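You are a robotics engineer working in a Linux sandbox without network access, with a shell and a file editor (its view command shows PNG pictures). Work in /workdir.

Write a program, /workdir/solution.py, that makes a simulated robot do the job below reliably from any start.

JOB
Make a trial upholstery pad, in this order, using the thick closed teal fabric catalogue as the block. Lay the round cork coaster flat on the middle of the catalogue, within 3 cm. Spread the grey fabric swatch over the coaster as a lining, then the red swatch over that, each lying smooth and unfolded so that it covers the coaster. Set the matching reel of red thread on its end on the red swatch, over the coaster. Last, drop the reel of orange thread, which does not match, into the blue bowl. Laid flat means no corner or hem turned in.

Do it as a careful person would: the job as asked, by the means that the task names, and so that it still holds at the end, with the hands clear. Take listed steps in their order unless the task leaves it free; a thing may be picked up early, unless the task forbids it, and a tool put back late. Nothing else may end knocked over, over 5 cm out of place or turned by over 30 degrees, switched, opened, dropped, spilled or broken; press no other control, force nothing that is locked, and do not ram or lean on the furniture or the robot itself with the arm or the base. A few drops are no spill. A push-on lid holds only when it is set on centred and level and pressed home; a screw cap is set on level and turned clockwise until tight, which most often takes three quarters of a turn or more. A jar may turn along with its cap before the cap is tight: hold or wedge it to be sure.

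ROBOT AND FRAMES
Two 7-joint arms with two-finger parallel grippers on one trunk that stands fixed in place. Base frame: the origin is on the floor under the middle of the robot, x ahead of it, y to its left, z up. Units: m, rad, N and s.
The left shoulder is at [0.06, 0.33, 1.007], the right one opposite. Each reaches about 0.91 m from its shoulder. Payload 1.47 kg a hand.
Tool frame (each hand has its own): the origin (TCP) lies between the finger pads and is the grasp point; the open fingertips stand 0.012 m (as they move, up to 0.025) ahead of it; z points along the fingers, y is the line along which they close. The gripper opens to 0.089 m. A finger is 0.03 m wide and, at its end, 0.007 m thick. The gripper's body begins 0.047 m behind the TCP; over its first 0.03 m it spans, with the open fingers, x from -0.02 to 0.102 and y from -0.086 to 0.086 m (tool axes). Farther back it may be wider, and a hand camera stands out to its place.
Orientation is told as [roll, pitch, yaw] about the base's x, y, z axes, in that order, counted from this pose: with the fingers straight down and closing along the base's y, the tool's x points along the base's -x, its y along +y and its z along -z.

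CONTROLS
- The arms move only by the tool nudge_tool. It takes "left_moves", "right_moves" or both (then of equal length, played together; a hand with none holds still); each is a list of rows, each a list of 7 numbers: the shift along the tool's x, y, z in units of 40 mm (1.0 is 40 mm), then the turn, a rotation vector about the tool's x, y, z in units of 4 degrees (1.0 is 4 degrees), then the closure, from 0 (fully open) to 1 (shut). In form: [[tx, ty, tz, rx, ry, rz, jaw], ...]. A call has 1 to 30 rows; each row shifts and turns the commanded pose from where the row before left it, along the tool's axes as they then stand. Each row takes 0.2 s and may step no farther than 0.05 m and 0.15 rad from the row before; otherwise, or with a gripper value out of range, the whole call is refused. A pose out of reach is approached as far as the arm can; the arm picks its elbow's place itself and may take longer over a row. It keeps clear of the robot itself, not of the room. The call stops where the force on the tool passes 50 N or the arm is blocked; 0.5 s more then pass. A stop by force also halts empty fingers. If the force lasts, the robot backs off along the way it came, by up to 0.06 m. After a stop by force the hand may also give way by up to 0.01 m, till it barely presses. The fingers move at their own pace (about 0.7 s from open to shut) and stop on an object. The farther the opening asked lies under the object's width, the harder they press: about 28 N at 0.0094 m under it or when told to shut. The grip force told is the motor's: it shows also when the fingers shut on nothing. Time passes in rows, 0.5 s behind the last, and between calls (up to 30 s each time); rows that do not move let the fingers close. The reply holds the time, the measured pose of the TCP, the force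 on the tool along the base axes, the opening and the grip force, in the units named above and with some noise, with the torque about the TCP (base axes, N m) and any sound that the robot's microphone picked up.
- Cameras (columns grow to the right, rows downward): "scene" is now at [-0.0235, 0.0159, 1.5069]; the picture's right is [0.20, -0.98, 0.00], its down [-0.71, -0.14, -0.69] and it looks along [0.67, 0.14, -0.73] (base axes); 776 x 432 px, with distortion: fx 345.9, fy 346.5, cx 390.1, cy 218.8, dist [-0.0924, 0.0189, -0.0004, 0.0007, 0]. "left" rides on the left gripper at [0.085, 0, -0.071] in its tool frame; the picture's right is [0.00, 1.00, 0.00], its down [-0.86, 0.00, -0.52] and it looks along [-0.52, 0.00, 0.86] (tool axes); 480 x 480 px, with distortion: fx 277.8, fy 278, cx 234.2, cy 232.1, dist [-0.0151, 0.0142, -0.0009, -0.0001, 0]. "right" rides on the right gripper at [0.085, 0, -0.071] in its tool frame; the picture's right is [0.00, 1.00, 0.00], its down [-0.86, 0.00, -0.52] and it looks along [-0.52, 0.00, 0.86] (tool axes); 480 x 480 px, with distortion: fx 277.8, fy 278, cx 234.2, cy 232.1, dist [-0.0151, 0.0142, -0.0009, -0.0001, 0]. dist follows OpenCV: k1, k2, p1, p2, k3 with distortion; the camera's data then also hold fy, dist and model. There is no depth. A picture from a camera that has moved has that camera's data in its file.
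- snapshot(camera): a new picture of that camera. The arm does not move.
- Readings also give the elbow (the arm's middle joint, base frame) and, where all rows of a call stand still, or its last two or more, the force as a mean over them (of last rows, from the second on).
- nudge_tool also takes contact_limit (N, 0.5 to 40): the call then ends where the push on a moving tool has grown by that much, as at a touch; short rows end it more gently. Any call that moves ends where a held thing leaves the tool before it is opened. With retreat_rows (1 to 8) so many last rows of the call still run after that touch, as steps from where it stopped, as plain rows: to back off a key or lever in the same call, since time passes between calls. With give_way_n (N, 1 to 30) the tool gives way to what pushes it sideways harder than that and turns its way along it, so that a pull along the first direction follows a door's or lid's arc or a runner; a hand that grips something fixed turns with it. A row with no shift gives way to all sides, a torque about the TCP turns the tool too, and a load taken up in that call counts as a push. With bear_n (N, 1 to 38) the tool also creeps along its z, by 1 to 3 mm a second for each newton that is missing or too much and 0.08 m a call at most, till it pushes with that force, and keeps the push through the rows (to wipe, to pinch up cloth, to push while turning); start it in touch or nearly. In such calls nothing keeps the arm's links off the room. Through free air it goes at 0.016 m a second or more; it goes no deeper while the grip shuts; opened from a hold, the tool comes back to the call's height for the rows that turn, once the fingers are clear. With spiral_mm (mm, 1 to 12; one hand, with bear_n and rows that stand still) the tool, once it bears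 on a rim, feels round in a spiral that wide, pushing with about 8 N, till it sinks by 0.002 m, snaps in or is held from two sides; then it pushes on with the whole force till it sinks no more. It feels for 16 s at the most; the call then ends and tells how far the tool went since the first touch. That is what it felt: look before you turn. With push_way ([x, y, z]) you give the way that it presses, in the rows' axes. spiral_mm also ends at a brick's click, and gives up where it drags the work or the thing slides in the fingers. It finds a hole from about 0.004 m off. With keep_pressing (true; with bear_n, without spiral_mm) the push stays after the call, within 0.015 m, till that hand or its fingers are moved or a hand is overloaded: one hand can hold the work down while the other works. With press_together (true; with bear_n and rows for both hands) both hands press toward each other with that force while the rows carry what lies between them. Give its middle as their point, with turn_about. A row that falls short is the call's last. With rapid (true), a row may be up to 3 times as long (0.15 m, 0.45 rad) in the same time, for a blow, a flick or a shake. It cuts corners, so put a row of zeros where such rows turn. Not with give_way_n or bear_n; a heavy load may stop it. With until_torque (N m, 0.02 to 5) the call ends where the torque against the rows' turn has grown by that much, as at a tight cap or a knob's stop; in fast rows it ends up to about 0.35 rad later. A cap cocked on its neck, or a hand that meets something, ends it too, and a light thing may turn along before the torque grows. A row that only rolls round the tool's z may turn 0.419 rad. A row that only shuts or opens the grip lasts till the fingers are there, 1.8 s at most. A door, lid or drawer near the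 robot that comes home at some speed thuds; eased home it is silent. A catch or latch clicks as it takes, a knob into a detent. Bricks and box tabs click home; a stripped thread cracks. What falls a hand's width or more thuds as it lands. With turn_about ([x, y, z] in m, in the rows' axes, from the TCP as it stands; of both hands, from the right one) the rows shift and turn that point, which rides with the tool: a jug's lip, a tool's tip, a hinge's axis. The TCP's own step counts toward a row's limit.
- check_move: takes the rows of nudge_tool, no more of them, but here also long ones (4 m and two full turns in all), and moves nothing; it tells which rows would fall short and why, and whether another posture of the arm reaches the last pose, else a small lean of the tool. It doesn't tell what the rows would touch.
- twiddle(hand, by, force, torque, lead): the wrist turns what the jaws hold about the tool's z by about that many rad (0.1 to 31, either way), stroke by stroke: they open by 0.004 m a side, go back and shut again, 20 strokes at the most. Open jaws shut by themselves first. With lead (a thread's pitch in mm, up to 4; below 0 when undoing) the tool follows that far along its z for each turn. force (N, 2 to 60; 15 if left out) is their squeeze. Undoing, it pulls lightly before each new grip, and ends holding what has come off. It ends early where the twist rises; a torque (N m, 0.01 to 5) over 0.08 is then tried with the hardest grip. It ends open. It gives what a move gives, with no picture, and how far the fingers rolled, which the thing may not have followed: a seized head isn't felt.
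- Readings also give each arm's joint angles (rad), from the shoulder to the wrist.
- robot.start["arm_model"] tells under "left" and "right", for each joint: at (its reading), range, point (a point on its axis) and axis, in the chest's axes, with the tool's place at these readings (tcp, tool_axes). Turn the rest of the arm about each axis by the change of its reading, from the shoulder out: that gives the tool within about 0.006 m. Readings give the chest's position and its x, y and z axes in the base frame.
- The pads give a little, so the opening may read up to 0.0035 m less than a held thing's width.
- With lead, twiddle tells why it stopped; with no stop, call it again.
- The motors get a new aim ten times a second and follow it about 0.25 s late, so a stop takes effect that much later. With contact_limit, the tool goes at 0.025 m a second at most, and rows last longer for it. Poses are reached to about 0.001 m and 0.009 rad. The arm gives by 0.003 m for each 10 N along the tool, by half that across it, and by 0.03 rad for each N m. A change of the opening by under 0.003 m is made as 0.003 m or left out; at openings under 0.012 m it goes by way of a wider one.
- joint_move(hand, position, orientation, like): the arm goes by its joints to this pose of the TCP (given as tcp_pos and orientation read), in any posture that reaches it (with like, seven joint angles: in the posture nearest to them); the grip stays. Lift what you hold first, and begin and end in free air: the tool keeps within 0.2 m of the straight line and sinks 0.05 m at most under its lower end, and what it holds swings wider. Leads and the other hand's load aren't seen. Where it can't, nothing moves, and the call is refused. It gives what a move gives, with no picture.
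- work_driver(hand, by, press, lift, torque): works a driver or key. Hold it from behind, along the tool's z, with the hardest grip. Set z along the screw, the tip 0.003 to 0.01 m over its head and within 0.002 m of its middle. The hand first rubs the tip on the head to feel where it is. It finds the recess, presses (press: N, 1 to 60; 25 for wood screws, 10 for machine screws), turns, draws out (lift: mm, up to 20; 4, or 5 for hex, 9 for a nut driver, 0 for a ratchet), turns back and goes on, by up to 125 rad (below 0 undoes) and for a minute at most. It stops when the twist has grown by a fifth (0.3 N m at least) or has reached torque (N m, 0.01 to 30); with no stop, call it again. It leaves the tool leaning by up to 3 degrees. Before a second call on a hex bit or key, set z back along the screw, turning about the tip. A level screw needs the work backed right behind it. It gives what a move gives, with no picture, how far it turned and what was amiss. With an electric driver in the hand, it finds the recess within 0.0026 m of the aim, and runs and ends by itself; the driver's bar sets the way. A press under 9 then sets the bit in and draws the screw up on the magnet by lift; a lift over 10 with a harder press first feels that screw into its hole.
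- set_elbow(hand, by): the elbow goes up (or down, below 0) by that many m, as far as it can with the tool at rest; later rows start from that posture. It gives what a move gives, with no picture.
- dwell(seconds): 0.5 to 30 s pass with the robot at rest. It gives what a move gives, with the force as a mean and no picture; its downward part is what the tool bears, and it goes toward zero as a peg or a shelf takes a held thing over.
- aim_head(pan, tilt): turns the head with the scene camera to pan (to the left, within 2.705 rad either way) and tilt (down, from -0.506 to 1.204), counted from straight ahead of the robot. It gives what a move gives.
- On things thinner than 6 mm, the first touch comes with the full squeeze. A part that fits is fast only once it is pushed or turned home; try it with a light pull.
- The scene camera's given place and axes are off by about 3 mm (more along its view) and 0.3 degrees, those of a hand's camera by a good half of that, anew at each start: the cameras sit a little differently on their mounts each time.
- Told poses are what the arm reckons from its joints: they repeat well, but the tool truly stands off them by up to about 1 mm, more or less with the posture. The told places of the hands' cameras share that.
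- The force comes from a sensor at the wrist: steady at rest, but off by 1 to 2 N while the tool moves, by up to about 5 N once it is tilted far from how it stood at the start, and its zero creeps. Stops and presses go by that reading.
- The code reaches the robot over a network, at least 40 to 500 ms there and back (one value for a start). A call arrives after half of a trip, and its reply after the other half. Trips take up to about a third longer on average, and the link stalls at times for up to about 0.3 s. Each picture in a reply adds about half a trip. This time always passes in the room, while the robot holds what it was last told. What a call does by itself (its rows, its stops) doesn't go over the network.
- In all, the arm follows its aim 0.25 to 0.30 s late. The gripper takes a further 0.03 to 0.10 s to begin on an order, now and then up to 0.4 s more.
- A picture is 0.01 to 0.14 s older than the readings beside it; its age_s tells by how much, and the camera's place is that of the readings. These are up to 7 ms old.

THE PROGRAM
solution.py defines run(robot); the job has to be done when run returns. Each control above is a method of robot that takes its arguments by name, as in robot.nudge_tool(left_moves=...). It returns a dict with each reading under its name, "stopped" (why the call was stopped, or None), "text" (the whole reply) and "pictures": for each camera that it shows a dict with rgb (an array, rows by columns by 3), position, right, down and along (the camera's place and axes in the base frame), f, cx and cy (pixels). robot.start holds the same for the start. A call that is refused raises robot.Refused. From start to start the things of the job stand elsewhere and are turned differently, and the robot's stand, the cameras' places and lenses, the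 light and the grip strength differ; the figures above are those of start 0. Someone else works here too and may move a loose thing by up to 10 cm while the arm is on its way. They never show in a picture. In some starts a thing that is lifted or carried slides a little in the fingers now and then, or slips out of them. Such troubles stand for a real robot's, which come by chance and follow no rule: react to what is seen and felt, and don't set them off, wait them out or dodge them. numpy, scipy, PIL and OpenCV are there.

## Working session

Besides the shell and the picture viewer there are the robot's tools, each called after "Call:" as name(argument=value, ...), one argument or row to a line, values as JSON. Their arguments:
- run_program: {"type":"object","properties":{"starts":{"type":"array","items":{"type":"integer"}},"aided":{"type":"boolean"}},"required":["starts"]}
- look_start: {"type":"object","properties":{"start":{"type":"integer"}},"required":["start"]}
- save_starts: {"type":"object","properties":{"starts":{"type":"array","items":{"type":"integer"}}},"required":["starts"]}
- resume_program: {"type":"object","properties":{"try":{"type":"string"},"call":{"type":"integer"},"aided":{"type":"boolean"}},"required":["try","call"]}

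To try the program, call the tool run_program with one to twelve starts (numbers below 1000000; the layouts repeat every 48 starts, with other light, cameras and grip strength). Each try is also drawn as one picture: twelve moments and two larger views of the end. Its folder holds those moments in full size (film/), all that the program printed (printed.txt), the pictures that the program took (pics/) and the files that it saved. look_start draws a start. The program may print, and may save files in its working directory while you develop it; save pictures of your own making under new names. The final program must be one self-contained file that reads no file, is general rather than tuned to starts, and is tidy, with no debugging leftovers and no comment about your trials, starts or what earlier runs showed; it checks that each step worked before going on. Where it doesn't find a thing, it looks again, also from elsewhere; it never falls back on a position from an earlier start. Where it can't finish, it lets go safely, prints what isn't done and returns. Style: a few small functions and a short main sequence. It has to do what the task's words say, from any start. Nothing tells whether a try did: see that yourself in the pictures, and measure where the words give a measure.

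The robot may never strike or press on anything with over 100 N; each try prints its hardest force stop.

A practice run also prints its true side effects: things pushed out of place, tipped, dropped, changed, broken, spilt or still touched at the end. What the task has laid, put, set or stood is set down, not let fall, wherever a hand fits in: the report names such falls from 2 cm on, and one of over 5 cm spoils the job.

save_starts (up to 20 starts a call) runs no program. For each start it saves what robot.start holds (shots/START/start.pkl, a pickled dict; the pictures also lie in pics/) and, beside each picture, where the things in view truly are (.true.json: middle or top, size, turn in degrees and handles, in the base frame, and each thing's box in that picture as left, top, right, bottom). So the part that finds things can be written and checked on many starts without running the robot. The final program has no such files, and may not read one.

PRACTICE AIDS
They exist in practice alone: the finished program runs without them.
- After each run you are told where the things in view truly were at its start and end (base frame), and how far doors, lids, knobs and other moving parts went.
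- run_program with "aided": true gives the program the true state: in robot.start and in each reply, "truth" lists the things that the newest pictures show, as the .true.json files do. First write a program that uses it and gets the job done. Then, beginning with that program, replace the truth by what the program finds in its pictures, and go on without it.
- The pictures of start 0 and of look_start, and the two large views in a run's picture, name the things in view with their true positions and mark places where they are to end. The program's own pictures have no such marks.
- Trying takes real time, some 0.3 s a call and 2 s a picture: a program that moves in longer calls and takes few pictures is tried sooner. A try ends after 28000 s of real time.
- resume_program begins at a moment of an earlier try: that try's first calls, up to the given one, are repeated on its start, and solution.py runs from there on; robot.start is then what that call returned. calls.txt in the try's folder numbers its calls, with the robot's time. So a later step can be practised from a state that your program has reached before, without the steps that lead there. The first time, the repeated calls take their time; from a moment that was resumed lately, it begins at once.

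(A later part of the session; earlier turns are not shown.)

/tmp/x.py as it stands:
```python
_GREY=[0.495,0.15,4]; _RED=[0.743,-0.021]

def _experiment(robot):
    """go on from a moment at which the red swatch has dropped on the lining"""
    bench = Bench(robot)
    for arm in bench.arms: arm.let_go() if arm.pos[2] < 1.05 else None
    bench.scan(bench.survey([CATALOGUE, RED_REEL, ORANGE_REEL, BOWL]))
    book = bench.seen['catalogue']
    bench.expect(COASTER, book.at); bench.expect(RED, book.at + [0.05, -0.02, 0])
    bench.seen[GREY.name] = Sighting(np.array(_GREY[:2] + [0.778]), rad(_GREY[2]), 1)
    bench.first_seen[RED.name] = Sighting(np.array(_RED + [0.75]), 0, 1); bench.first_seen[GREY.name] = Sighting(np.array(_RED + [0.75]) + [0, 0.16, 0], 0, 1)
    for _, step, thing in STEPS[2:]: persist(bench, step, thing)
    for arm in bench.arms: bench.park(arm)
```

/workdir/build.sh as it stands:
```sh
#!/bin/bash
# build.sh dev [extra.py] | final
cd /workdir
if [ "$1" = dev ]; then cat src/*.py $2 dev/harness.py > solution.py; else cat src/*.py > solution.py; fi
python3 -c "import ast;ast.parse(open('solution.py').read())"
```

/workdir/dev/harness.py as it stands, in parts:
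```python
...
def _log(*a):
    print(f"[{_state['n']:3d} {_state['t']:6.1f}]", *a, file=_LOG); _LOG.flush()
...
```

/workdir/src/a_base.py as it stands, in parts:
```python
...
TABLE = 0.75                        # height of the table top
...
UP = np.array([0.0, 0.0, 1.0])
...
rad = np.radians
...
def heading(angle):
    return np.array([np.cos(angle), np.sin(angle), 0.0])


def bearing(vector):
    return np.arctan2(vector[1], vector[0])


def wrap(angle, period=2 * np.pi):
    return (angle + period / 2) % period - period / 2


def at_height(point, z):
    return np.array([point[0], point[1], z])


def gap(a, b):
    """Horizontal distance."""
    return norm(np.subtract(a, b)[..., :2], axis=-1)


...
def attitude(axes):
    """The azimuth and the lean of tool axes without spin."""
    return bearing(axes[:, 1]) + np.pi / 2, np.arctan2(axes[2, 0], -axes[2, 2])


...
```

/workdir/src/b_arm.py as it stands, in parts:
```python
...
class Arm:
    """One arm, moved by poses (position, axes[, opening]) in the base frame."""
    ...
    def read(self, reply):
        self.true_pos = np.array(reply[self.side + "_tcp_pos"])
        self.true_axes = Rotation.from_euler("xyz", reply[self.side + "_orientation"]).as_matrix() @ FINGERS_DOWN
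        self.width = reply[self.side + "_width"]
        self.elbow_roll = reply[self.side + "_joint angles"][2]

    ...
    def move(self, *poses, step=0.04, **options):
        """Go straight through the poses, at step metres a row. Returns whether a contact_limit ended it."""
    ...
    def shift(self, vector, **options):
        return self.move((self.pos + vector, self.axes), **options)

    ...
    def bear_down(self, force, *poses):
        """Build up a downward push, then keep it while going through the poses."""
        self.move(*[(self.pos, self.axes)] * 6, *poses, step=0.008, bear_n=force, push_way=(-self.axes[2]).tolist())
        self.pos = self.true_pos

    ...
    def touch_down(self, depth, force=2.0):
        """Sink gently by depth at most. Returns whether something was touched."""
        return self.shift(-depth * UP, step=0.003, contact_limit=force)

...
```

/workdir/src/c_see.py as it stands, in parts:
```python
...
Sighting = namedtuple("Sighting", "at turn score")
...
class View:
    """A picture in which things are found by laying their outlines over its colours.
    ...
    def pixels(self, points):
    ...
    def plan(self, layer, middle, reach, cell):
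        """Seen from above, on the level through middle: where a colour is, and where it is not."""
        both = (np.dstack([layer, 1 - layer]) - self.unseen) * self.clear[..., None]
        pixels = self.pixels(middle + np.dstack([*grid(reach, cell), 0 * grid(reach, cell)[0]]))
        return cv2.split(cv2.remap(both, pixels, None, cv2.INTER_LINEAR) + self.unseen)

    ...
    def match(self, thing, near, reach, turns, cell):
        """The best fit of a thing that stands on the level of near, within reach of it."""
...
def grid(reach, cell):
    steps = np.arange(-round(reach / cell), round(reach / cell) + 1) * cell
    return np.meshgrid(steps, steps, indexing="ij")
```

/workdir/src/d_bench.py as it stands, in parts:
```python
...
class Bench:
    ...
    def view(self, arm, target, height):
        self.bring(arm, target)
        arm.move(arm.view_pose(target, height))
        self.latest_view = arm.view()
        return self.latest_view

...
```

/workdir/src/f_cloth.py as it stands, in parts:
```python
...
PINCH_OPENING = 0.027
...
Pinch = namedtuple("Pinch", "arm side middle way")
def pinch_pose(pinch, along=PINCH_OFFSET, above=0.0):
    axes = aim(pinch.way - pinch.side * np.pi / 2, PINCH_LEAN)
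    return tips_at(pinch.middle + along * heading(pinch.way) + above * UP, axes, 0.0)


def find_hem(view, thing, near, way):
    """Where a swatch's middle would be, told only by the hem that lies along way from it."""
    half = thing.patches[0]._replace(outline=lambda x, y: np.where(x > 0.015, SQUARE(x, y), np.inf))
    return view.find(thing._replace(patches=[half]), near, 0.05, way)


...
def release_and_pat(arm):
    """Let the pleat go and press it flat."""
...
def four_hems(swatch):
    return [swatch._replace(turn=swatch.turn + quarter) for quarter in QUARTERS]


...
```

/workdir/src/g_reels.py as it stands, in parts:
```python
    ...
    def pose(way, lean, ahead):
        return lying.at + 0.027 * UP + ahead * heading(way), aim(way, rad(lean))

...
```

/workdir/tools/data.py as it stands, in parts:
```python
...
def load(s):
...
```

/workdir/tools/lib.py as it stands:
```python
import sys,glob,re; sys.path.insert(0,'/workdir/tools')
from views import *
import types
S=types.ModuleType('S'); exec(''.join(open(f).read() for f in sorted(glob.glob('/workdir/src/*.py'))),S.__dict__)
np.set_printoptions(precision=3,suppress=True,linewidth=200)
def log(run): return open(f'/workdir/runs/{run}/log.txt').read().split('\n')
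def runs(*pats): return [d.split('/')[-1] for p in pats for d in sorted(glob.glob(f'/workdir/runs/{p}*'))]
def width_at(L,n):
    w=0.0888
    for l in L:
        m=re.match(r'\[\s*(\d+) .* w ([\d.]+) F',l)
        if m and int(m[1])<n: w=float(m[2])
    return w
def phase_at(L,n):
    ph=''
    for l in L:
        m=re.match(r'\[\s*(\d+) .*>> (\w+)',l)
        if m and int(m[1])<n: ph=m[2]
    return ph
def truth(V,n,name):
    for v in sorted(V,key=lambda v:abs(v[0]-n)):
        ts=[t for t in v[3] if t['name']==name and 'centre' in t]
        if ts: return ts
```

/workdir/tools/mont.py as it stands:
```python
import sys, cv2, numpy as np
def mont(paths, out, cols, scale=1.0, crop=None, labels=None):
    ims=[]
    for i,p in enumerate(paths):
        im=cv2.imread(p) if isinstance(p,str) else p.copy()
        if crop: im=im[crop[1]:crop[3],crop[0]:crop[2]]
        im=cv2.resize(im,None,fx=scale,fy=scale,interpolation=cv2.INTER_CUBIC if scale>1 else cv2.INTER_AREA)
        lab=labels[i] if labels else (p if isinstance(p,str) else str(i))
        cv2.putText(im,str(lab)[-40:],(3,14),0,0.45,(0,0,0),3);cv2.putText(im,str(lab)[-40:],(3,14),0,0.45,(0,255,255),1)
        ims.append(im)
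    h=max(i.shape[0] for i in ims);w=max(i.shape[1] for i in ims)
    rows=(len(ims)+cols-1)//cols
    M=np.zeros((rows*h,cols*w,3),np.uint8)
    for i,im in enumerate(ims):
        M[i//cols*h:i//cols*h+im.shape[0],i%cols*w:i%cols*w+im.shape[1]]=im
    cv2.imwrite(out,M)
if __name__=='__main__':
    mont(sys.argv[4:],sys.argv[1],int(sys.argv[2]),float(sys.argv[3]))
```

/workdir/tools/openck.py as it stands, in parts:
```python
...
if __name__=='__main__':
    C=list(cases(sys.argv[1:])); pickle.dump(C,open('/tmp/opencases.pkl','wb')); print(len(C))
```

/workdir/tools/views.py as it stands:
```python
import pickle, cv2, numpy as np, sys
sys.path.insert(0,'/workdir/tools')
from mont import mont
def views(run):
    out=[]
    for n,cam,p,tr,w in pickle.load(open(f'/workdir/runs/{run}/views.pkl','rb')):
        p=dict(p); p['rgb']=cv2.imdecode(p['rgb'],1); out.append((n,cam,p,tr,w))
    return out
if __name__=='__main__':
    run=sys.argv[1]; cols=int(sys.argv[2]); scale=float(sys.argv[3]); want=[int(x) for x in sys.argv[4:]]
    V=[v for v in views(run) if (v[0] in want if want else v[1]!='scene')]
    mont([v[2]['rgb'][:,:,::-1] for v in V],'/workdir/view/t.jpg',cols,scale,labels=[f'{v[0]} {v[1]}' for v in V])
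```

```bash
cd /workdir && awk '{n=substr($0,2,3)+0; if(n>=45 && n<=58) print}' runs/029_start38/log.txt | cut -c1-230; python3 tools/views.py 029_start38 4 0.9 49 52 57 61 65 75 84 106
```

```text
[ 45   93.9] SEE catalogue 0.95 ok [ 0.611 -0.101  0.75 ] 78 err [-0. -1.] centre=[0.611, -0.1, 0.764] tilt=0
[ 45   93.9] SEE catalogue 0.95 ok [ 0.611 -0.101  0.75 ] 78 err [-0. -1.] centre=[0.611, -0.1, 0.764] tilt=0
[ 46   97.4]   nudge l [0.666 0.134 0.92 ] w 0.0887 F [0.  0.8 0.2] q [ 0.4  0.3 -0.1  2.1  0.1  0.2 -0.1] el 1.27  
[ 47   97.4] SEE grey swatch 0.96 ok [0.796 0.088 0.75 ] 2 err [-0. -1.] centre=[0.796, 0.089, 0.751] lies_open=1.0 top_z=0.752
[ 47   97.4] SEE grey swatch 0.96 ok [0.796 0.088 0.75 ] 2 err [-0. -1.] centre=[0.796, 0.089, 0.751] lies_open=1.0 top_z=0.752
[ 47   97.4] >> lies_open 
[ 47   97.4] << lies_open True
[ 47   97.4] >> reach_for_hem 
[ 48  100.8]   nudge l [0.794 0.127 0.825] w 0.0269 F [-0.2  0.9  0.3] q [ 0.6  0.9 -0.4  1.4  0.1  0.3  0.4] el 1.15  
[ 49  104.8]   nudge l [0.793 0.128 0.782] w 0.0272 F [0.2 0.9 1.2] q [ 0.6  1.  -0.3  1.4  0.1  0.2  0.4] el 1.13 {'contact_limit': 2.0} 
[ 50  104.8] SEE grey swatch 0.57 ok [0.797 0.089 0.75 ] 2 err [1. 0.] centre=[0.796, 0.089, 0.751] lies_open=1.0 top_z=0.752
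[ 50  104.8] >> pinch_up 
[ 51  108.9]   nudge l [0.796 0.128 0.781] w 0.0012 F [-0.4  1.9  7.6] q [ 0.6  1.  -0.3  1.4  0.1  0.2  0.4] el 1.13 {'bear_n': 8.0} 
[ 52  111.3]   nudge l [0.791 0.077 0.92 ] w 0.0 F [-0.1  0.6 -0.3] q [ 0.7  0.8 -0.4  1.3  0.1  0.5  0.4] el 1.17  
[ 52  111.3] >> drape_over_coaster 
[ 53  115.3]   nudge l [ 0.595 -0.167  0.963] w 0.0 F [-0.3  1.4  0. ] q [ 1.2  0.6 -0.5  1.5 -0.1  0.6  0.7] el 1.22  
[ 54  115.3] SEE catalogue 0.59 ok [ 0.611 -0.1    0.75 ] 78 err [-0.  0.] centre=[0.611, -0.1, 0.764] tilt=0
[ 54  115.3] >> drape 
[ 55  116.8]   nudge l [ 0.594 -0.167  0.963] w 0.0 F [-0.1  0.9  0.1] q [ 1.2  0.6 -0.5  1.5 -0.1  0.6  0.7] el 1.22  
[ 56  121.8]   nudge l [ 0.616 -0.068  0.819] w 0.0 F [0.  0.9 0.3] q [ 1.1  0.7 -0.5  1.8 -0.2  0.1  0.7] el 1.2  
[ 57  121.8] SEE grey swatch 0.62 ok [ 0.642 -0.108  0.778] 267 err [ 9. -0.] centre=[0.633, -0.108, 0.787] lies_open=0.85 top_z=0.8
[ 58  126.5]   nudge l [ 0.595 -0.167  0.963] w 0.0 F [ 0.1  0.5 -0.1] q [ 1.2  0.6 -0.5  1.5 -0.1  0.6  0.7] el 1.22  
[ 58  126.5] >> drape 
```

View /workdir/view/t.jpg

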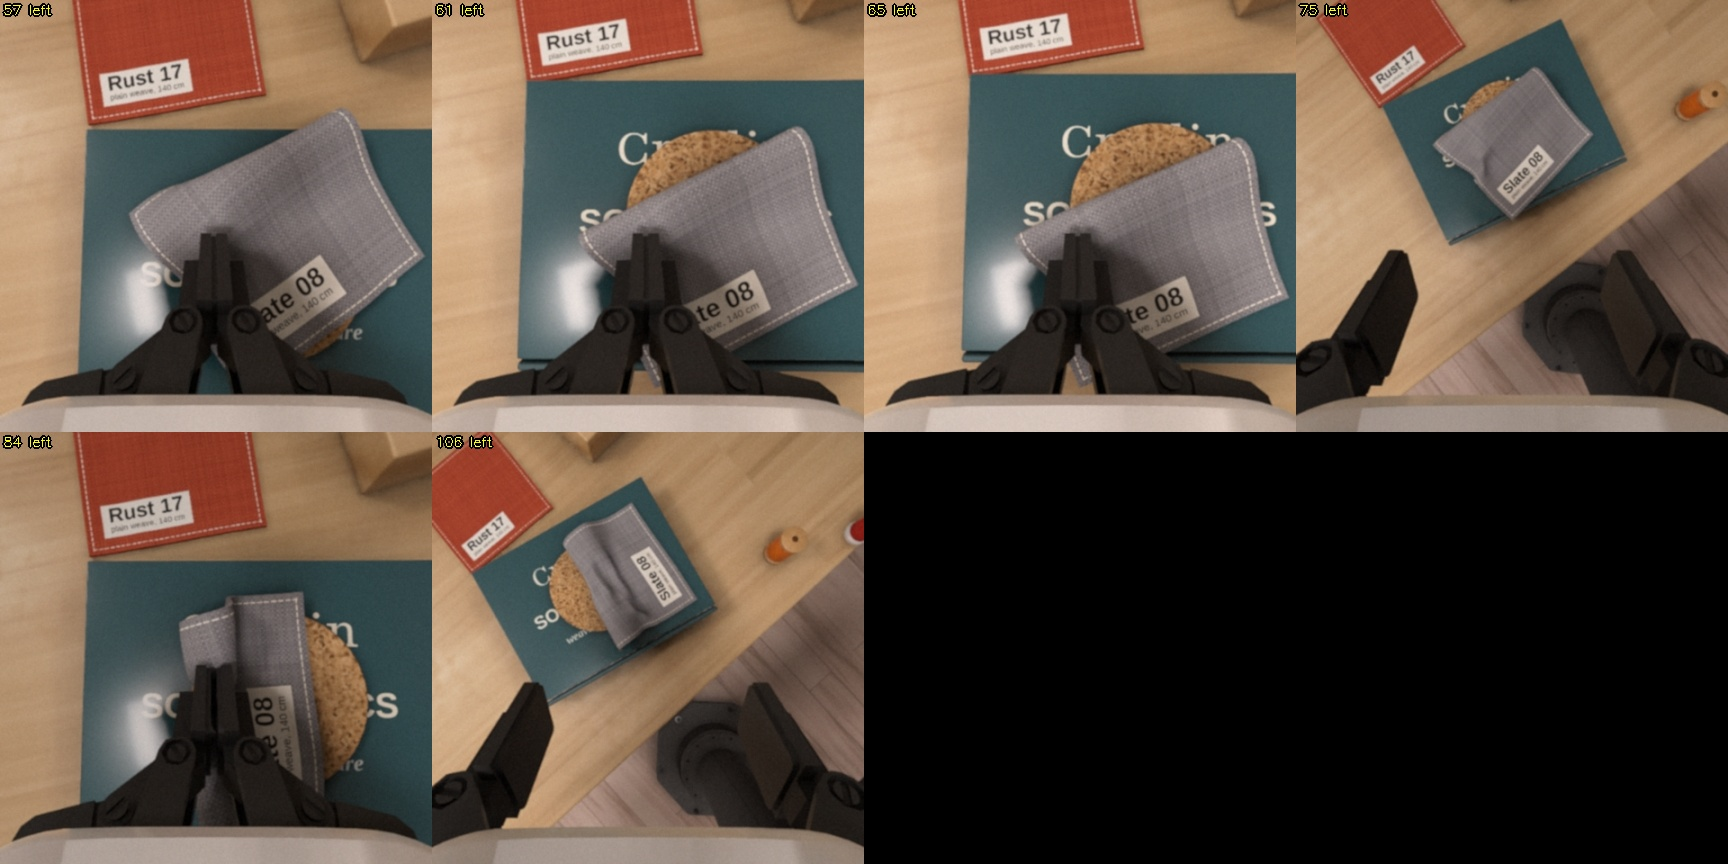

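```bash
cd /workdir && cat > tools/drapes.py <<'P'
import sys; sys.path.insert(0,'/workdir/tools')
from lib import *
import pickle
def cases(pats):
    for run in runs(*pats):
        try: L=log(run); V={v[0]:v for v in views(run)}
        except Exception as e: continue
        ph=None; k=0
        for l in L:
            if '>> drape_over_coaster' in l: ph='d'; k=0
            elif '>> release' in l or '>> put_back' in l or 'RAISED' in l: ph=None
            m=re.match(r'\[\s*(\d+) .*SEE (grey|red) swatch ([\d.]+) (?:ok|NO) \[\s*([-\d.]+)\s+([-\d.]+)\s+([-\d.]+)\s*\] (-?\d+) .*centre=\[(.*)\] lies_open=([\d.]+) top_z=([\d.]+)',l)
            if m and ph:
                k+=1; n=int(m[1]); yield run,n,V[n],m[2],float(m[3]),np.array([float(m[i]) for i in (4,5,6)]),np.radians(float(m[7])),float(m[9]),float(m[10]),k
if __name__=='__main__':
    C=list(cases(sys.argv[1:])); pickle.dump(C,open('/tmp/drapes.pkl','wb')); print(len(C))
    for col in 'grey','red':
        print(col,' '.join(f'{c[4]:.2f}/{c[7]:.2f}' for c in sorted(C,key=lambda c:c[4]) if c[3]==col and c[0]!='029_start38'))
P
python3 tools/drapes.py 02
```

```text
162
grey 0.28/1.00 0.43/0.95 0.59/0.89 0.59/0.89 0.62/0.92 0.62/0.93 0.62/0.92 0.62/0.92 0.63/0.88 0.64/0.90 0.64/0.91 0.64/0.90 0.64/0.88 0.65/0.91 0.65/0.87 0.65/0.94 0.65/0.95 0.65/0.95 0.66/0.90 0.66/0.90 0.67/0.88 0.67/0.90 0.67/0.88 0.67/0.96 0.67/0.92 0.68/0.92 0.68/0.87 0.68/0.92 0.69/0.88 0.69/0.95 0.69/0.85 0.69/0.86 0.69/0.87 0.69/0.94 0.70/0.90 0.70/0.91 0.71/0.92 0.71/0.96 0.71/0.98 0.72/0.94 0.72/0.88 0.72/0.90 0.72/0.90 0.75/0.97 0.76/0.97 0.79/0.97 0.79/0.97 0.79/0.97 0.79/0.91 0.79/0.91 0.81/0.90 0.82/0.90 0.86/0.92 0.88/0.96 0.89/0.92 0.89/0.96
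red 0.24/1.00 0.49/1.00 0.50/1.00 0.51/1.00 0.54/0.91 0.55/0.91 0.57/0.96 0.58/0.85 0.59/0.96 0.59/0.96 0.59/0.86 0.59/1.00 0.60/0.86 0.60/0.96 0.60/0.96 0.61/0.95 0.61/0.90 0.61/0.89 0.61/1.00 0.61/0.94 0.61/0.89 0.61/1.00 0.61/1.00 0.61/0.76 0.62/1.00 0.62/0.96 0.62/0.95 0.62/0.96 0.62/0.92 0.62/1.00 0.62/0.90 0.62/0.85 0.62/0.96 0.62/0.95 0.62/0.90 0.62/1.00 0.62/1.00 0.62/0.90 0.62/0.89 0.62/0.80 0.62/1.00 0.62/0.94 0.62/0.93 0.63/1.00 0.63/0.89 0.63/0.86 0.63/0.89 0.63/0.94 0.63/0.95 0.63/0.94 0.63/1.00 0.63/1.00 0.63/0.91 0.63/0.92 0.63/0.91 0.63/1.00 0.63/0.91 0.63/0.92 0.64/0.92 0.64/1.00 0.64/1.00 0.65/0.92 0.65/0.94 0.66/0.84 0.66/0.91 0.67/0.84 0.69/0.91 0.70/1.00 0.70/0.92 0.71/1.00 0.77/0.89 0.77/0.90
```

```bash
cd /workdir && cat > /tmp/d2.py <<'P'
import sys; sys.path.insert(0,'/workdir/tools')
from lib import *
import pickle
C=pickle.load(open('/tmp/drapes.pkl','rb'))
C=[c for c in C if c[0][:3] in('027','029') and c[9]==1 and not(c[0]=='029_start38' and c[1]>60)]
mont([c[2][2]['rgb'][:400,:,::-1] for c in C],'/workdir/view/t.jpg',7,0.52,labels=[f'{c[0][1:3]}_{c[0][9:]} {c[1]} {c[4]} o{c[7]}' for c in C]); print(len(C))
P
python3 /tmp/d2.py
```

```text
30
```

View /workdir/view/t.jpg

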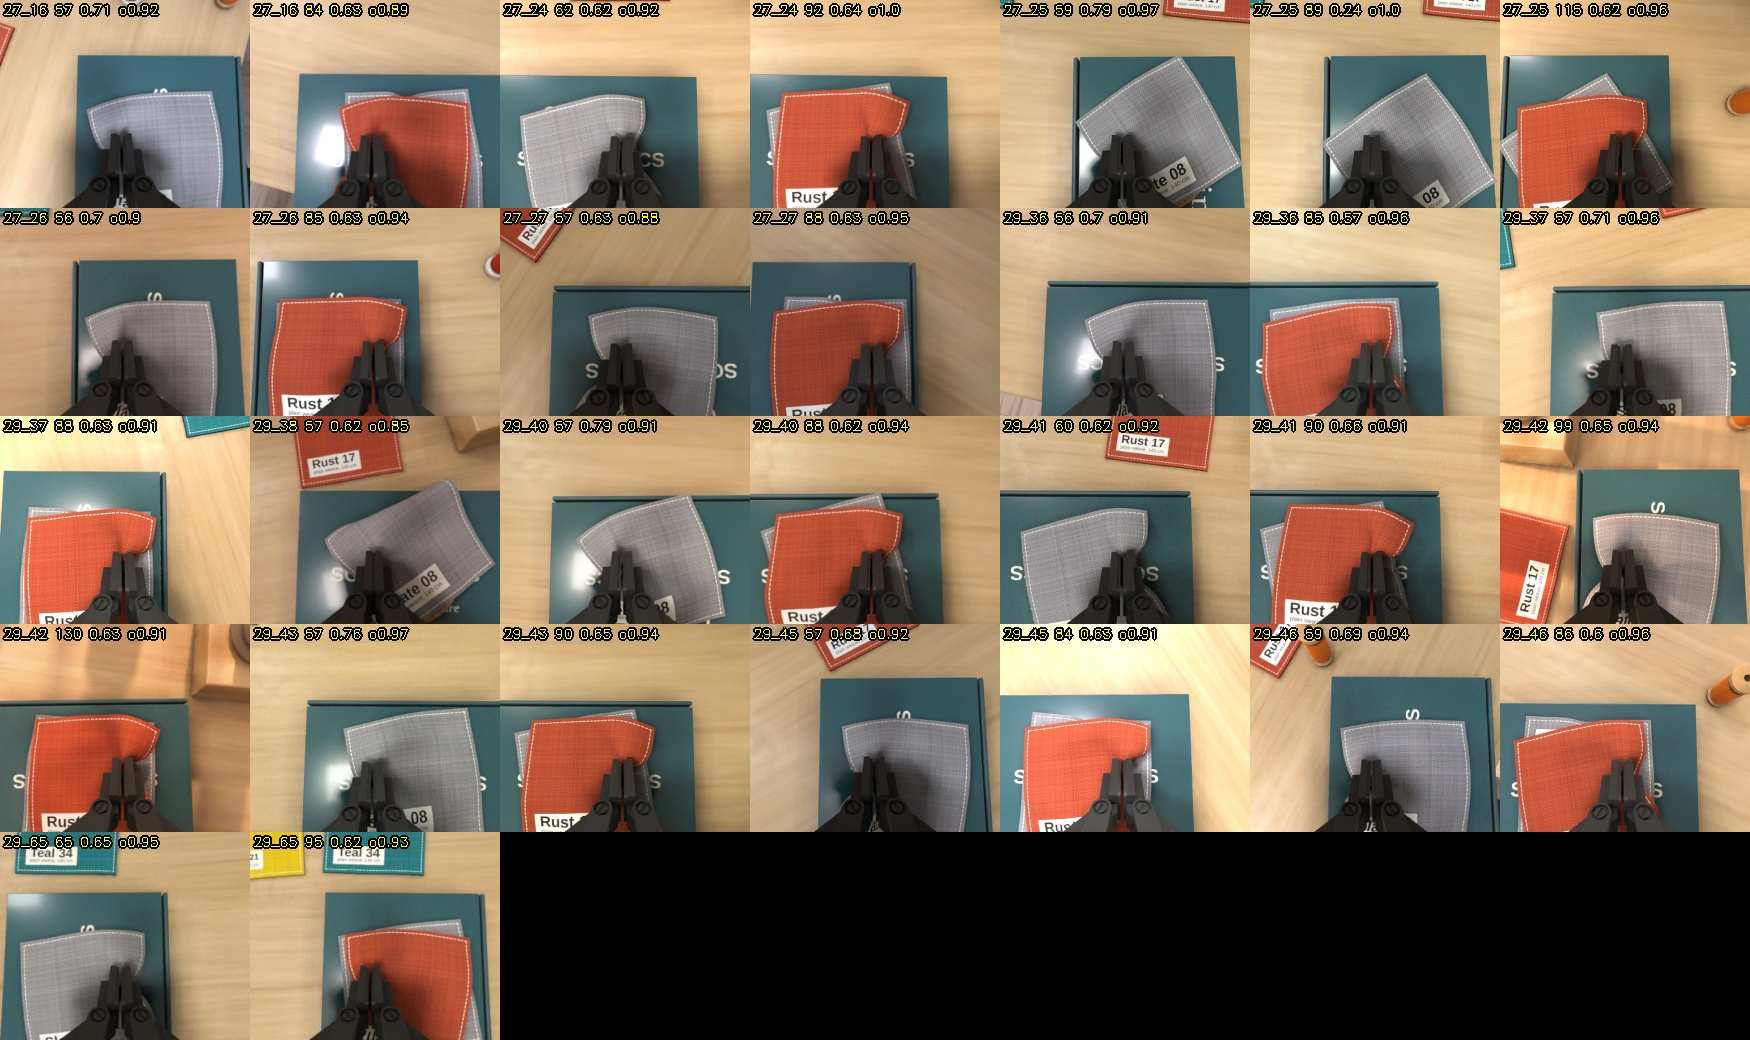

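```bash
cd /workdir && cat > /tmp/d3.py <<'P'
import sys; sys.path.insert(0,'/workdir/tools')
from lib import *
import pickle
C=pickle.load(open('/tmp/drapes.pkl','rb'))
out=[]
for run,n,v,col,score,at,turn,o,top,k in C:
    if k!=1 or (run=='029_start38' and n>60): continue
    L=log(run)
    i=max(j for j,l in enumerate(L) if '>> pinch_up' in l and int(l[1:4])<n)
    nud=[re.match(r'\[\s*(\d+) .*nudge (\w) \[(.*?)\] w ([\d.]+) F \[(.*?)\]',l) for l in L[i-4:i+12]]
    nud=[m for m in nud if m]; n0=int(L[i][1:4])
    before=[m for m in nud if int(m[1])<=n0][-1]; after=[m for m in nud if int(m[1])>n0]
    cam=v[2]; sw=[t for t in v[3] if t['name']=='fabric swatch' and 'own_corners' in t]
    t=min(sw,key=lambda t:abs(t['lies_open']-o)+S.gap(t['centre'],at)); c=np.array(t['own_corners'])
    # free hem: two corners farthest from the tcp
    tcp=np.array([float(x) for x in [m for m in after if int(m[1])<n][-1][3].split()])
    d=S.gap(c,tcp); a,b=c[np.argsort(d)[-2:]]
    rot=np.degrees(S.wrap(S.bearing(a-b)-S.bearing(cam['right']),np.pi)-0); rot=(rot+180)%180-90
    z0=float(before[3].split()[2]); z1=float(after[0][3].split()[2])
    out.append((abs(rot),f"{run} {n} {col} {after[0][2]} rot {rot:5.0f} o {o} z {z0} {z1} F {after[0][5]} w {[m[4] for m in after[:4]]}"))
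for r in sorted(out)[::-1][:28]: print(r[1])
print('...')
for r in sorted(out)[:14]: print(r[1])
print(len(out))
P
python3 /tmp/d3.py
```

```text
020_start20 55 grey l rot   -90 o 1.0 z 0.92 0.826 F -0.1  1.2  1.3 w ['0.0269', '0.0269', '0.0', '0.0']
028_start29 220 grey r rot   -62 o 0.95 z 0.808 0.807 F -2.4 -0.8  8.6 w ['0.0', '0.0', '0.0', '0.0']
029_start38 57 grey l rot    39 o 0.85 z 0.782 0.781 F -0.4  1.9  7.6 w ['0.0012', '0.0', '0.0', '0.0']
027_start25 89 red l rot    31 o 1.0 z 0.781 0.779 F -0.3  1.6  8.1 w ['0.0', '0.0', '0.0', '0.0']
023_start9 57 grey l rot    28 o 0.96 z 0.781 0.78 F -0.8  1.6  8.2 w ['0.0016', '0.0016', '0.0016', '0.0016']
027_start25 59 grey l rot    28 o 0.97 z 0.781 0.78 F -0.5  1.6  8.2 w ['0.002', '0.0016', '0.0016', '0.0016']
028_start34 294 red r rot    23 o 1.0 z 0.78 0.78 F -0.4 -0.8  8.1 w ['0.0024', '0.0021', '0.0021', '0.0021']
028_start34 208 red r rot    22 o 1.0 z 0.78 0.779 F -0.1 -0.8  8.3 w ['0.0024', '0.0024', '0.0024', '0.0024']
023_start8 64 grey l rot    22 o 0.92 z 0.78 0.78 F -2.6  2.7  7.3 w ['0.0019', '0.0019', '0.0019', '0.0019']
028_start34 379 grey r rot    15 o 0.9 z 0.814 0.813 F -0.8  0.6  7.9 w ['0.0028', '0.0028', '0.0028', '0.0028']
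029_start40 57 grey l rot    14 o 0.91 z 0.78 0.78 F 0.8 0.4 7.4 w ['0.0019', '0.0016', '0.0016', '0.0016']
025_start22 120 red l rot    14 o 0.86 z 0.809 0.809 F  0.3 -0.2  7.8 w ['0.0028', '0.0023', '0.0023', '0.0023']
027_start24 92 red r rot    13 o 1.0 z 0.781 0.78 F -0.3 -0.7  7.7 w ['0.0022', '0.0022', '0.0022', '0.0022']
029_start41 60 grey r rot    12 o 0.92 z 0.782 0.782 F -0.6 -1.5  8.  w ['0.0024', '0.0019', '0.0019', '0.0019']
027_start24 62 grey r rot    12 o 0.92 z 0.781 0.781 F  0.7 -0.6  7.6 w ['0.0022', '0.0022', '0.0022', '0.0022']
023_start8 95 red r rot    12 o 0.96 z 0.781 0.78 F  0.2 -1.8  7.2 w ['0.0019', '0.0019', '0.0019', '0.0019']
023_start1 57 grey l rot   -11 o 0.87 z 0.78 0.78 F -0.4  0.2  7.1 w ['0.0019', '0.0019', '0.0019', '0.0019']
029_start46 86 red r rot    11 o 0.96 z 0.782 0.781 F -0.8 -0.7  7.6 w ['0.002', '0.002', '0.0017', '0.0017']
025_start11 142 red r rot    11 o 0.9 z 0.779 0.778 F -1.  -1.1  8.  w ['0.0023', '0.0023', '0.0023', '0.0023']
029_start36 85 red r rot    11 o 0.96 z 0.781 0.78 F -1.5 -1.6  7.8 w ['0.0019', '0.0019', '0.0019', '0.0019']
020_start3 57 grey l rot    10 o 0.97 z 0.92 0.826 F  0.4 -0.3  0.8 w ['0.0267', '0.0267', '0.0017', '0.0017']
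026_start22 39 red l rot    10 o 0.89 z 0.78 0.78 F -1.1  0.2  7.5 w ['0.0021', '0.0021', '0.0021', '0.0021']
028_start30 234 red r rot    10 o 0.85 z 0.781 0.781 F  0.6 -0.3  7.5 w ['0.0023', '0.0023', '0.0023', '0.0023']
020_start7 87 red r rot    10 o 0.9 z 0.92 0.825 F -0.1  0.8  0.4 w ['0.0267', '0.0267', '0.0023', '0.0023']
027_start27 57 grey l rot    -9 o 0.88 z 0.78 0.781 F -0.1 -0.3  7.9 w ['0.0023', '0.002', '0.002', '0.002']
029_start42 99 grey l rot    -9 o 0.94 z 0.781 0.78 F 0.1 0.8 8.  w ['0.0036', '0.0025', '0.0025', '0.0025']
029_start65 65 grey l rot     9 o 0.95 z 0.78 0.779 F -0.2 -0.8  7.1 w ['0.0016', '0.0016', '0.0016', '0.0016']
020_start20 105 red r rot     8 o 0.95 z 0.92 0.825 F  0.   0.3 -0.2 w ['0.0271', '0.0271', '0.0021', '0.0021']
...
025_start11 102 grey r rot     0 o 0.85 z 0.807 0.807 F 0.1 0.3 7.6 w ['0.0029', '0.0023', '0.0023', '0.0023']
027_start26 56 grey l rot     0 o 0.9 z 0.78 0.78 F 1.2 0.5 7.8 w ['0.0025', '0.0025', '0.0025', '0.0025']
029_start37 57 grey l rot     0 o 0.96 z 0.78 0.78 F  1.7 -0.4  8.  w ['0.002', '0.002', '0.002', '0.002']
029_start43 90 red r rot    -0 o 0.94 z 0.781 0.78 F  0.6 -0.7  7.9 w ['0.002', '0.002', '0.002', '0.002']
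029_start42 130 red r rot    -0 o 0.91 z 0.78 0.78 F -1.1  0.2  8.3 w ['0.0021', '0.0021', '0.0021', '0.0021']
029_start36 56 grey l rot     1 o 0.91 z 0.781 0.781 F 0.  1.  7.8 w ['0.0033', '0.0022', '0.0022', '0.0022']
028_start34 406 red r rot     1 o 0.86 z 0.78 0.779 F 0.1 0.5 7.6 w ['0.0024', '0.0021', '0.0021', '0.0021']
020_start3 87 red r rot     1 o 0.92 z 0.919 0.825 F  0.6 -0.4 -0.9 w ['0.0267', '0.0267', '0.0067', '0.002']
028_start32 199 grey r rot    -1 o 0.87 z 0.815 0.814 F -0.2 -0.4  7.9 w ['0.002', '0.002', '0.002', '0.002']
023_start4 59 grey r rot     1 o 0.95 z 0.781 0.78 F -0.7 -1.2  8.3 w ['0.0016', '0.0016', '0.0016', '0.0016']
023_start31 108 red r rot    -1 o 1.0 z 0.781 0.78 F -0.6 -1.1  8.  w ['0.0026', '0.002', '0.002', '0.002']
027_start16 57 grey l rot     2 o 0.92 z 0.78 0.78 F 0.  1.2 8.  w ['0.0023', '0.0023', '0.0023', '0.0023']
023_start31 139 red l rot    -2 o 1.0 z 0.815 0.814 F -0.7  0.6  6.6 w ['0.0023', '0.0023', '0.0023', '0.0023']
029_start40 88 red r rot     2 o 0.94 z 0.782 0.781 F  1.1 -0.5  7.9 w ['0.0019', '0.0019', '0.0019', '0.0019']
75
```

```bash
cd /workdir && cat > dev/x7.py <<'P'

def _experiment(robot):
    arm = Arm(robot, 'left')
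    def info(tag):
        r = robot.dwell(seconds=0.5); arm.read(r)
        F, T = np.array(r['left_contact_force']), np.array(r['left_ft_torque'])
        _log('INFO', tag, 'roll', round(arm.true_axes[2, 1], 4), 'F', arm.true_axes.T @ F, 'T', arm.true_axes.T @ T, 'w', arm.width)
    spots = [(0.796, 0.089), (0.761, 0.089), (0.831, 0.089), (0.796, 0.009), (0.761, 0.009), (0.831, 0.009)]
    for spot, roll in zip(spots, _ROLLS):
        pinch = Pinch(arm, 1, at_height(spot, TABLE), rad(92))
        tilt = lambda pose: (pose[0], Rotation.from_rotvec(roll * heading(attitude(pose[1])[0])).as_matrix() @ pose[1])
        arm.move((*tilt(pinch_pose(pinch, above=0.05)), PINCH_OPENING), tilt(pinch_pose(pinch, above=0.015)))
        info(f'free {roll}')
        arm.touch_down(0.03)
        arm.bear_down(8.0)
        info('pressed')
        arm.bear_down(8.0, *[(arm.pos, arm.axes, 0.0)] * 4)
        info('shut')
        arm.shift(0.01 * UP); info('lifted'); arm.view()
        arm.shift(-0.005 * UP)
        release_and_pat(arm)
def _verdict(robot): pass
P
(echo "_ROLLS=[0,0.02,-0.02,0.01,-0.01,0]"; cat dev/x7.py) > /tmp/x.py; ./build.sh dev /tmp/x.py
```

```text
(no output)
```

Call:
resume_program(
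  try="029_start38",
  call=47,
  aided=true,
)

```text
start 38: the program ran to its end; ended at 272 s after 104 calls; force stops 0; side effects: none; picture: runs/030_start38/film.png
truly, at the start (base frame, m): coaster middle [0.549, 0.273, 0.753], turned -179.0 degrees; fabric catalogue middle [0.611, -0.1, 0.764], turned -102.0 degrees; fabric swatch middle [0.796, 0.089, 0.751], its own corners [[0.729, 0.153, 0.751], [0.733, 0.024, 0.751], [0.862, 0.026, 0.751], [0.858, 0.155, 0.751]], 100% lying open; coaster top [0.549, 0.273, 0.756], turned -179.0 degrees; fabric swatch middle [0.796, -0.071, 0.751], its own corners [[0.734, -0.003, 0.752], [0.728, -0.132, 0.751], [0.857, -0.139, 0.751], [0.863, -0.01, 0.751]], 100% lying open; thread spool middle [0.455, -0.384, 0.771], turned -57.0 degrees; thread spool middle [0.504, -0.294, 0.771], turned 36.0 degrees; slop bowl middle [0.566, -0.558, 0.793], turned 100.0 degrees; fabric catalogue cover middle [0.614, -0.101, 0.776], turned to -0.0 degrees (shut 0.0, open 178.0); spare sofa leg middle [0.8, -0.26, 0.879], turned -86.0 degrees
truly, at the end (base frame, m): coaster middle [0.612, -0.103, 0.781], turned -136.0 degrees; fabric catalogue middle [0.611, -0.1, 0.764], turned -102.0 degrees; fabric swatch middle [0.795, 0.092, 0.752], its own corners [[0.723, 0.146, 0.751], [0.742, 0.023, 0.752], [0.865, 0.037, 0.753], [0.849, 0.165, 0.751]], 100% lying open; coaster top [0.612, -0.103, 0.784], turned -136.0 degrees; fabric swatch middle [0.796, -0.071, 0.751], its own corners [[0.734, -0.003, 0.752], [0.728, -0.132, 0.751], [0.857, -0.139, 0.751], [0.863, -0.01, 0.751]], 100% lying open; thread spool middle [0.455, -0.384, 0.771], turned -57.0 degrees; thread spool middle [0.504, -0.294, 0.771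], turned 36.0 degrees; slop bowl middle [0.566, -0.558, 0.793], turned 100.0 degrees; scrubbing brush middle [0.94, 0.103, 0.792], turned -94.0 degrees; lid middle [0.94, -0.1, 0.839], turned -90.0 degrees; button jar middle [0.94, -0.1, 0.796], turned -90.0 degrees; fabric swatch middle [0.796, 0.249, 0.751], its own corners [[0.736, 0.32, 0.751], [0.726, 0.19, 0.751], [0.855, 0.179, 0.751], [0.865, 0.308, 0.752]], 100% lying open; dial middle [1.05, -0.02, 0.798], turned to 0.0 degrees (shut 0.0, open 355.0); fabric catalogue cover middle [0.614, -0.101, 0.776], turned to -0.0 degrees (shut 0.0, open 178.0); sewing drawer middle [0.67, 0.047, 0.637], slid to 0.0 (shut 0.0, open 0.32); spare sofa leg middle [0.8, -0.26, 0.879], turned -86.0 degrees
truly, parts that move: fabric catalogue cover turns from 0 (shut) to 178 (open) degrees: -0 at the start, -0 to -0 on the way, -0 at the end; sewing drawer slides from 0 (shut) to 320 (open) mm: 0 at the start, 0 to 0 on the way, 0 at the end; sticky lint roll turns from 0 (shut) to 360 (open) degrees: -0 at the start, -0 to -0 on the way, -0 at the end; dial turns from 0 (shut) to 355 (open) degrees: 0 at the start, 0 to 0 on the way, 0 at the end
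```

```bash
cd /workdir && grep "INFO\|Error" runs/030_start38/log.txt | cut -c14-; python3 tools/views.py 030_start38 6 0.6
```

```text
INFO free 0 roll 0.0057 F [-0.017 -0.906 -0.262] T [-0.118 -0.044  0.015] w 0.0269
INFO pressed roll 0.0041 F [ 2.884 -1.545 -7.405] T [-0.007 -0.099  0.068] w 0.0272
INFO shut roll 0.0032 F [ 3.749 -2.519 -7.29 ] T [-0.078 -0.052  0.043] w 0.0
INFO lifted roll 0.0016 F [-0.332 -0.617 -0.359] T [-0.084 -0.002  0.014] w 0.0
INFO free 0.02 roll -0.0172 F [-0.067 -0.703 -0.032] T [-0.097 -0.031  0.019] w 0.0269
INFO pressed roll -0.0114 F [ 3.425 -1.163 -7.856] T [-0.157 -0.064 -0.   ] w 0.0272
INFO shut roll -0.0155 F [ 3.566  0.116 -7.777] T [-0.105 -0.062  0.013] w 0.0015
INFO lifted roll -0.0188 F [ 0.29  -0.596 -0.028] T [-0.074 -0.081  0.023] w 0.0015
INFO free -0.02 roll 0.0205 F [ 0.23  -0.791 -0.103] T [-0.102 -0.084  0.012] w 0.0272
INFO pressed roll 0.0187 F [ 3.173 -1.12  -7.833] T [ 0.074 -0.087  0.075] w 0.0272
INFO shut roll 0.0244 F [ 4.552 -2.111 -6.4  ] T [-0.032 -0.051  0.049] w 0.0
INFO lifted roll 0.0229 F [-0.087 -0.604  0.166] T [-0.068 -0.043  0.012] w 0.0
INFO free 0.01 roll -0.0057 F [ 0.101 -0.696  0.076] T [-0.09  -0.062  0.01 ] w 0.0264
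INFO pressed roll -0.0016 F [ 3.07  -1.372 -7.144] T [-0.118 -0.063  0.014] w 0.0269
INFO shut roll 0.0016 F [ 4.357  0.205 -6.473] T [-0.123 -0.034 -0.014] w 0.008
INFO lifted roll -0.0082 F [-0.227 -0.711 -0.153] T [-0.105 -0.012  0.012] w 0.0077
INFO free -0.01 roll 0.0114 F [-0.199 -0.608 -0.026] T [-0.083 -0.023  0.015] w 0.0269
INFO pressed roll 0.013 F [ 3.11  -1.07  -8.374] T [ 0.047 -0.048  0.058] w 0.0269
INFO shut roll 0.0138 F [ 3.982 -0.822 -7.374] T [-0.055 -0.022  0.009] w 0.0024
INFO lifted roll 0.0131 F [ 0.079 -0.598 -0.076] T [-0.076 -0.043  0.007] w 0.0024
INFO free 0 roll 0.0041 F [-0.062 -0.603 -0.046] T [-0.082 -0.042  0.016] w 0.0269
INFO pressed roll 0.0082 F [ 3.949 -0.959 -6.527] T [-0.077 -0.033  0.006] w 0.0269
INFO shut roll 0.0114 F [ 4.466 -0.417 -6.525] T [-0.113 -0.014  0.004] w 0.006
INFO lifted roll 0.0016 F [ 0.101 -0.303 -0.296] T [-0.068 -0.052  0.013] w 0.006
```

View /workdir/view/t.jpg

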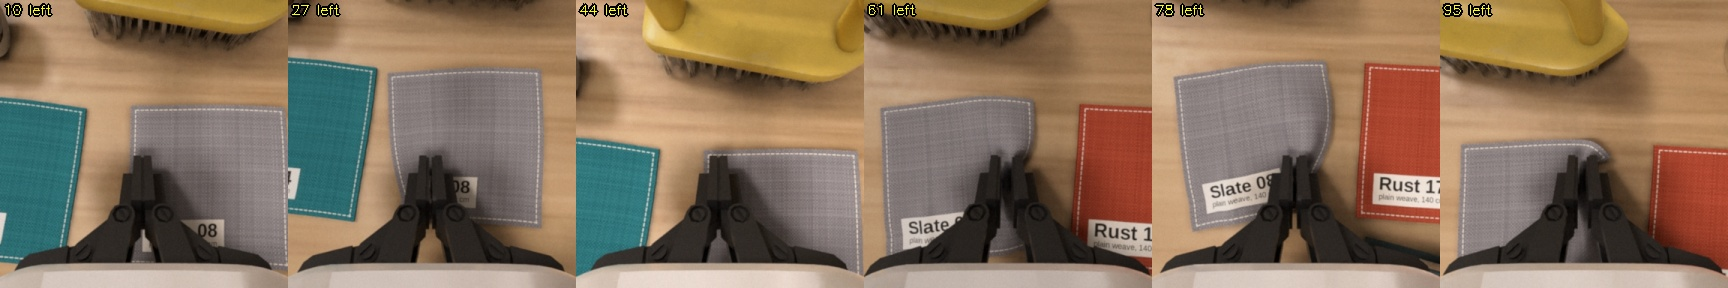

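```bash
cd /workdir && python3 tools/openck.py 01 02 && cat > /tmp/s1.py <<'P'
import sys; sys.path.insert(0,'/workdir/tools')
from lib import *
import pickle
C=pickle.load(open('/tmp/opencases.pkl','rb'))
ims=[];labs=[];good=[]
def stitch(view):
    return np.clip((cv2.morphologyEx(view.grain, cv2.MORPH_TOPHAT, np.ones((5,5)))-0.15)/0.1,0,1)
for run,n,v,col,at,turn,o,res in C:
    if run=='029_start38' and n>130: continue
    view=S.View(v[2],0.0888); th=S.RED if col=='red' else S.GREY
    sw=S.Sighting(at,turn,1)
    hems=[S.find_hem(view,th,h.at,h.turn) or h._replace(score=0) for h in S.four_hems(sw)] if o<0.97 else S.four_hems(sw)
    x,y=S.grid(0.08,0.001); lay=stitch(view); sc=[]
    for h in hems:
        p,_=view.plan(lay,h.at+0.002*S.UP,0.08,0.001)
        u=x*np.cos(h.turn)+y*np.sin(h.turn); w=-x*np.sin(h.turn)+y*np.cos(h.turn)
        sc.append(p[(abs(u-0.0595)<0.005)&(abs(w)<0.04)].mean())
    if o>=0.97: good.append((min(sc),run,n,col)); continue
    X,Y=S.grid(0.11,0.001); px=view.pixels(at+0.002*S.UP+np.dstack([X,Y,0*X])); im=cv2.remap(v[2]['rgb'],px,None,1)[:,:,::-1].copy()
    im2=cv2.cvtColor(np.uint8(255*cv2.remap(lay,px,None,1)),cv2.COLOR_GRAY2BGR)
    for h,s in zip(hems,sc):
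        q=(h.at+0.04*S.heading(h.turn)-at)[:2]*1000+110
        cv2.putText(im,f'{s*100:.0f}',(int(q[1])-8,int(q[0])+5),0,0.5,(0,255,255),2)
    ims+= [im,im2]; labs+=[f'{run[1:3]}_{run[9:]} {n} {o}','']
mont(ims,'/workdir/view/t.jpg',8,1.0,labels=labs)
print(sorted(good)[:12]); print(np.percentile([g[0] for g in good],[5,25,50,75,95]))
P
python3 /tmp/s1.py
```

```text
201
[(np.float32(0.0), '025_start12', 110, 'grey'), (np.float32(0.0017918556), '020_start20', 89, 'grey'), (np.float32(0.0018875047), '020_start7', 74, 'grey'), (np.float32(0.00195925), '023_start8', 78, 'grey'), (np.float32(0.002210588), '027_start16', 70, 'grey'), (np.float32(0.0023150952), '027_start26', 68, 'grey'), (np.float32(0.0029663108), '025_start16', 107, 'grey'), (np.float32(0.0036681686), '023_start8', 54, 'grey'), (np.float32(0.0039325473), '020_start20', 46, 'grey'), (np.float32(0.0039886096), '023_start1', 74, 'grey'), (np.float32(0.0042640385), '029_start40', 74, 'grey'), (np.float32(0.004544876), '020_start20', 68, 'grey')]
[0.004 0.062 0.139 0.182 0.208]
```

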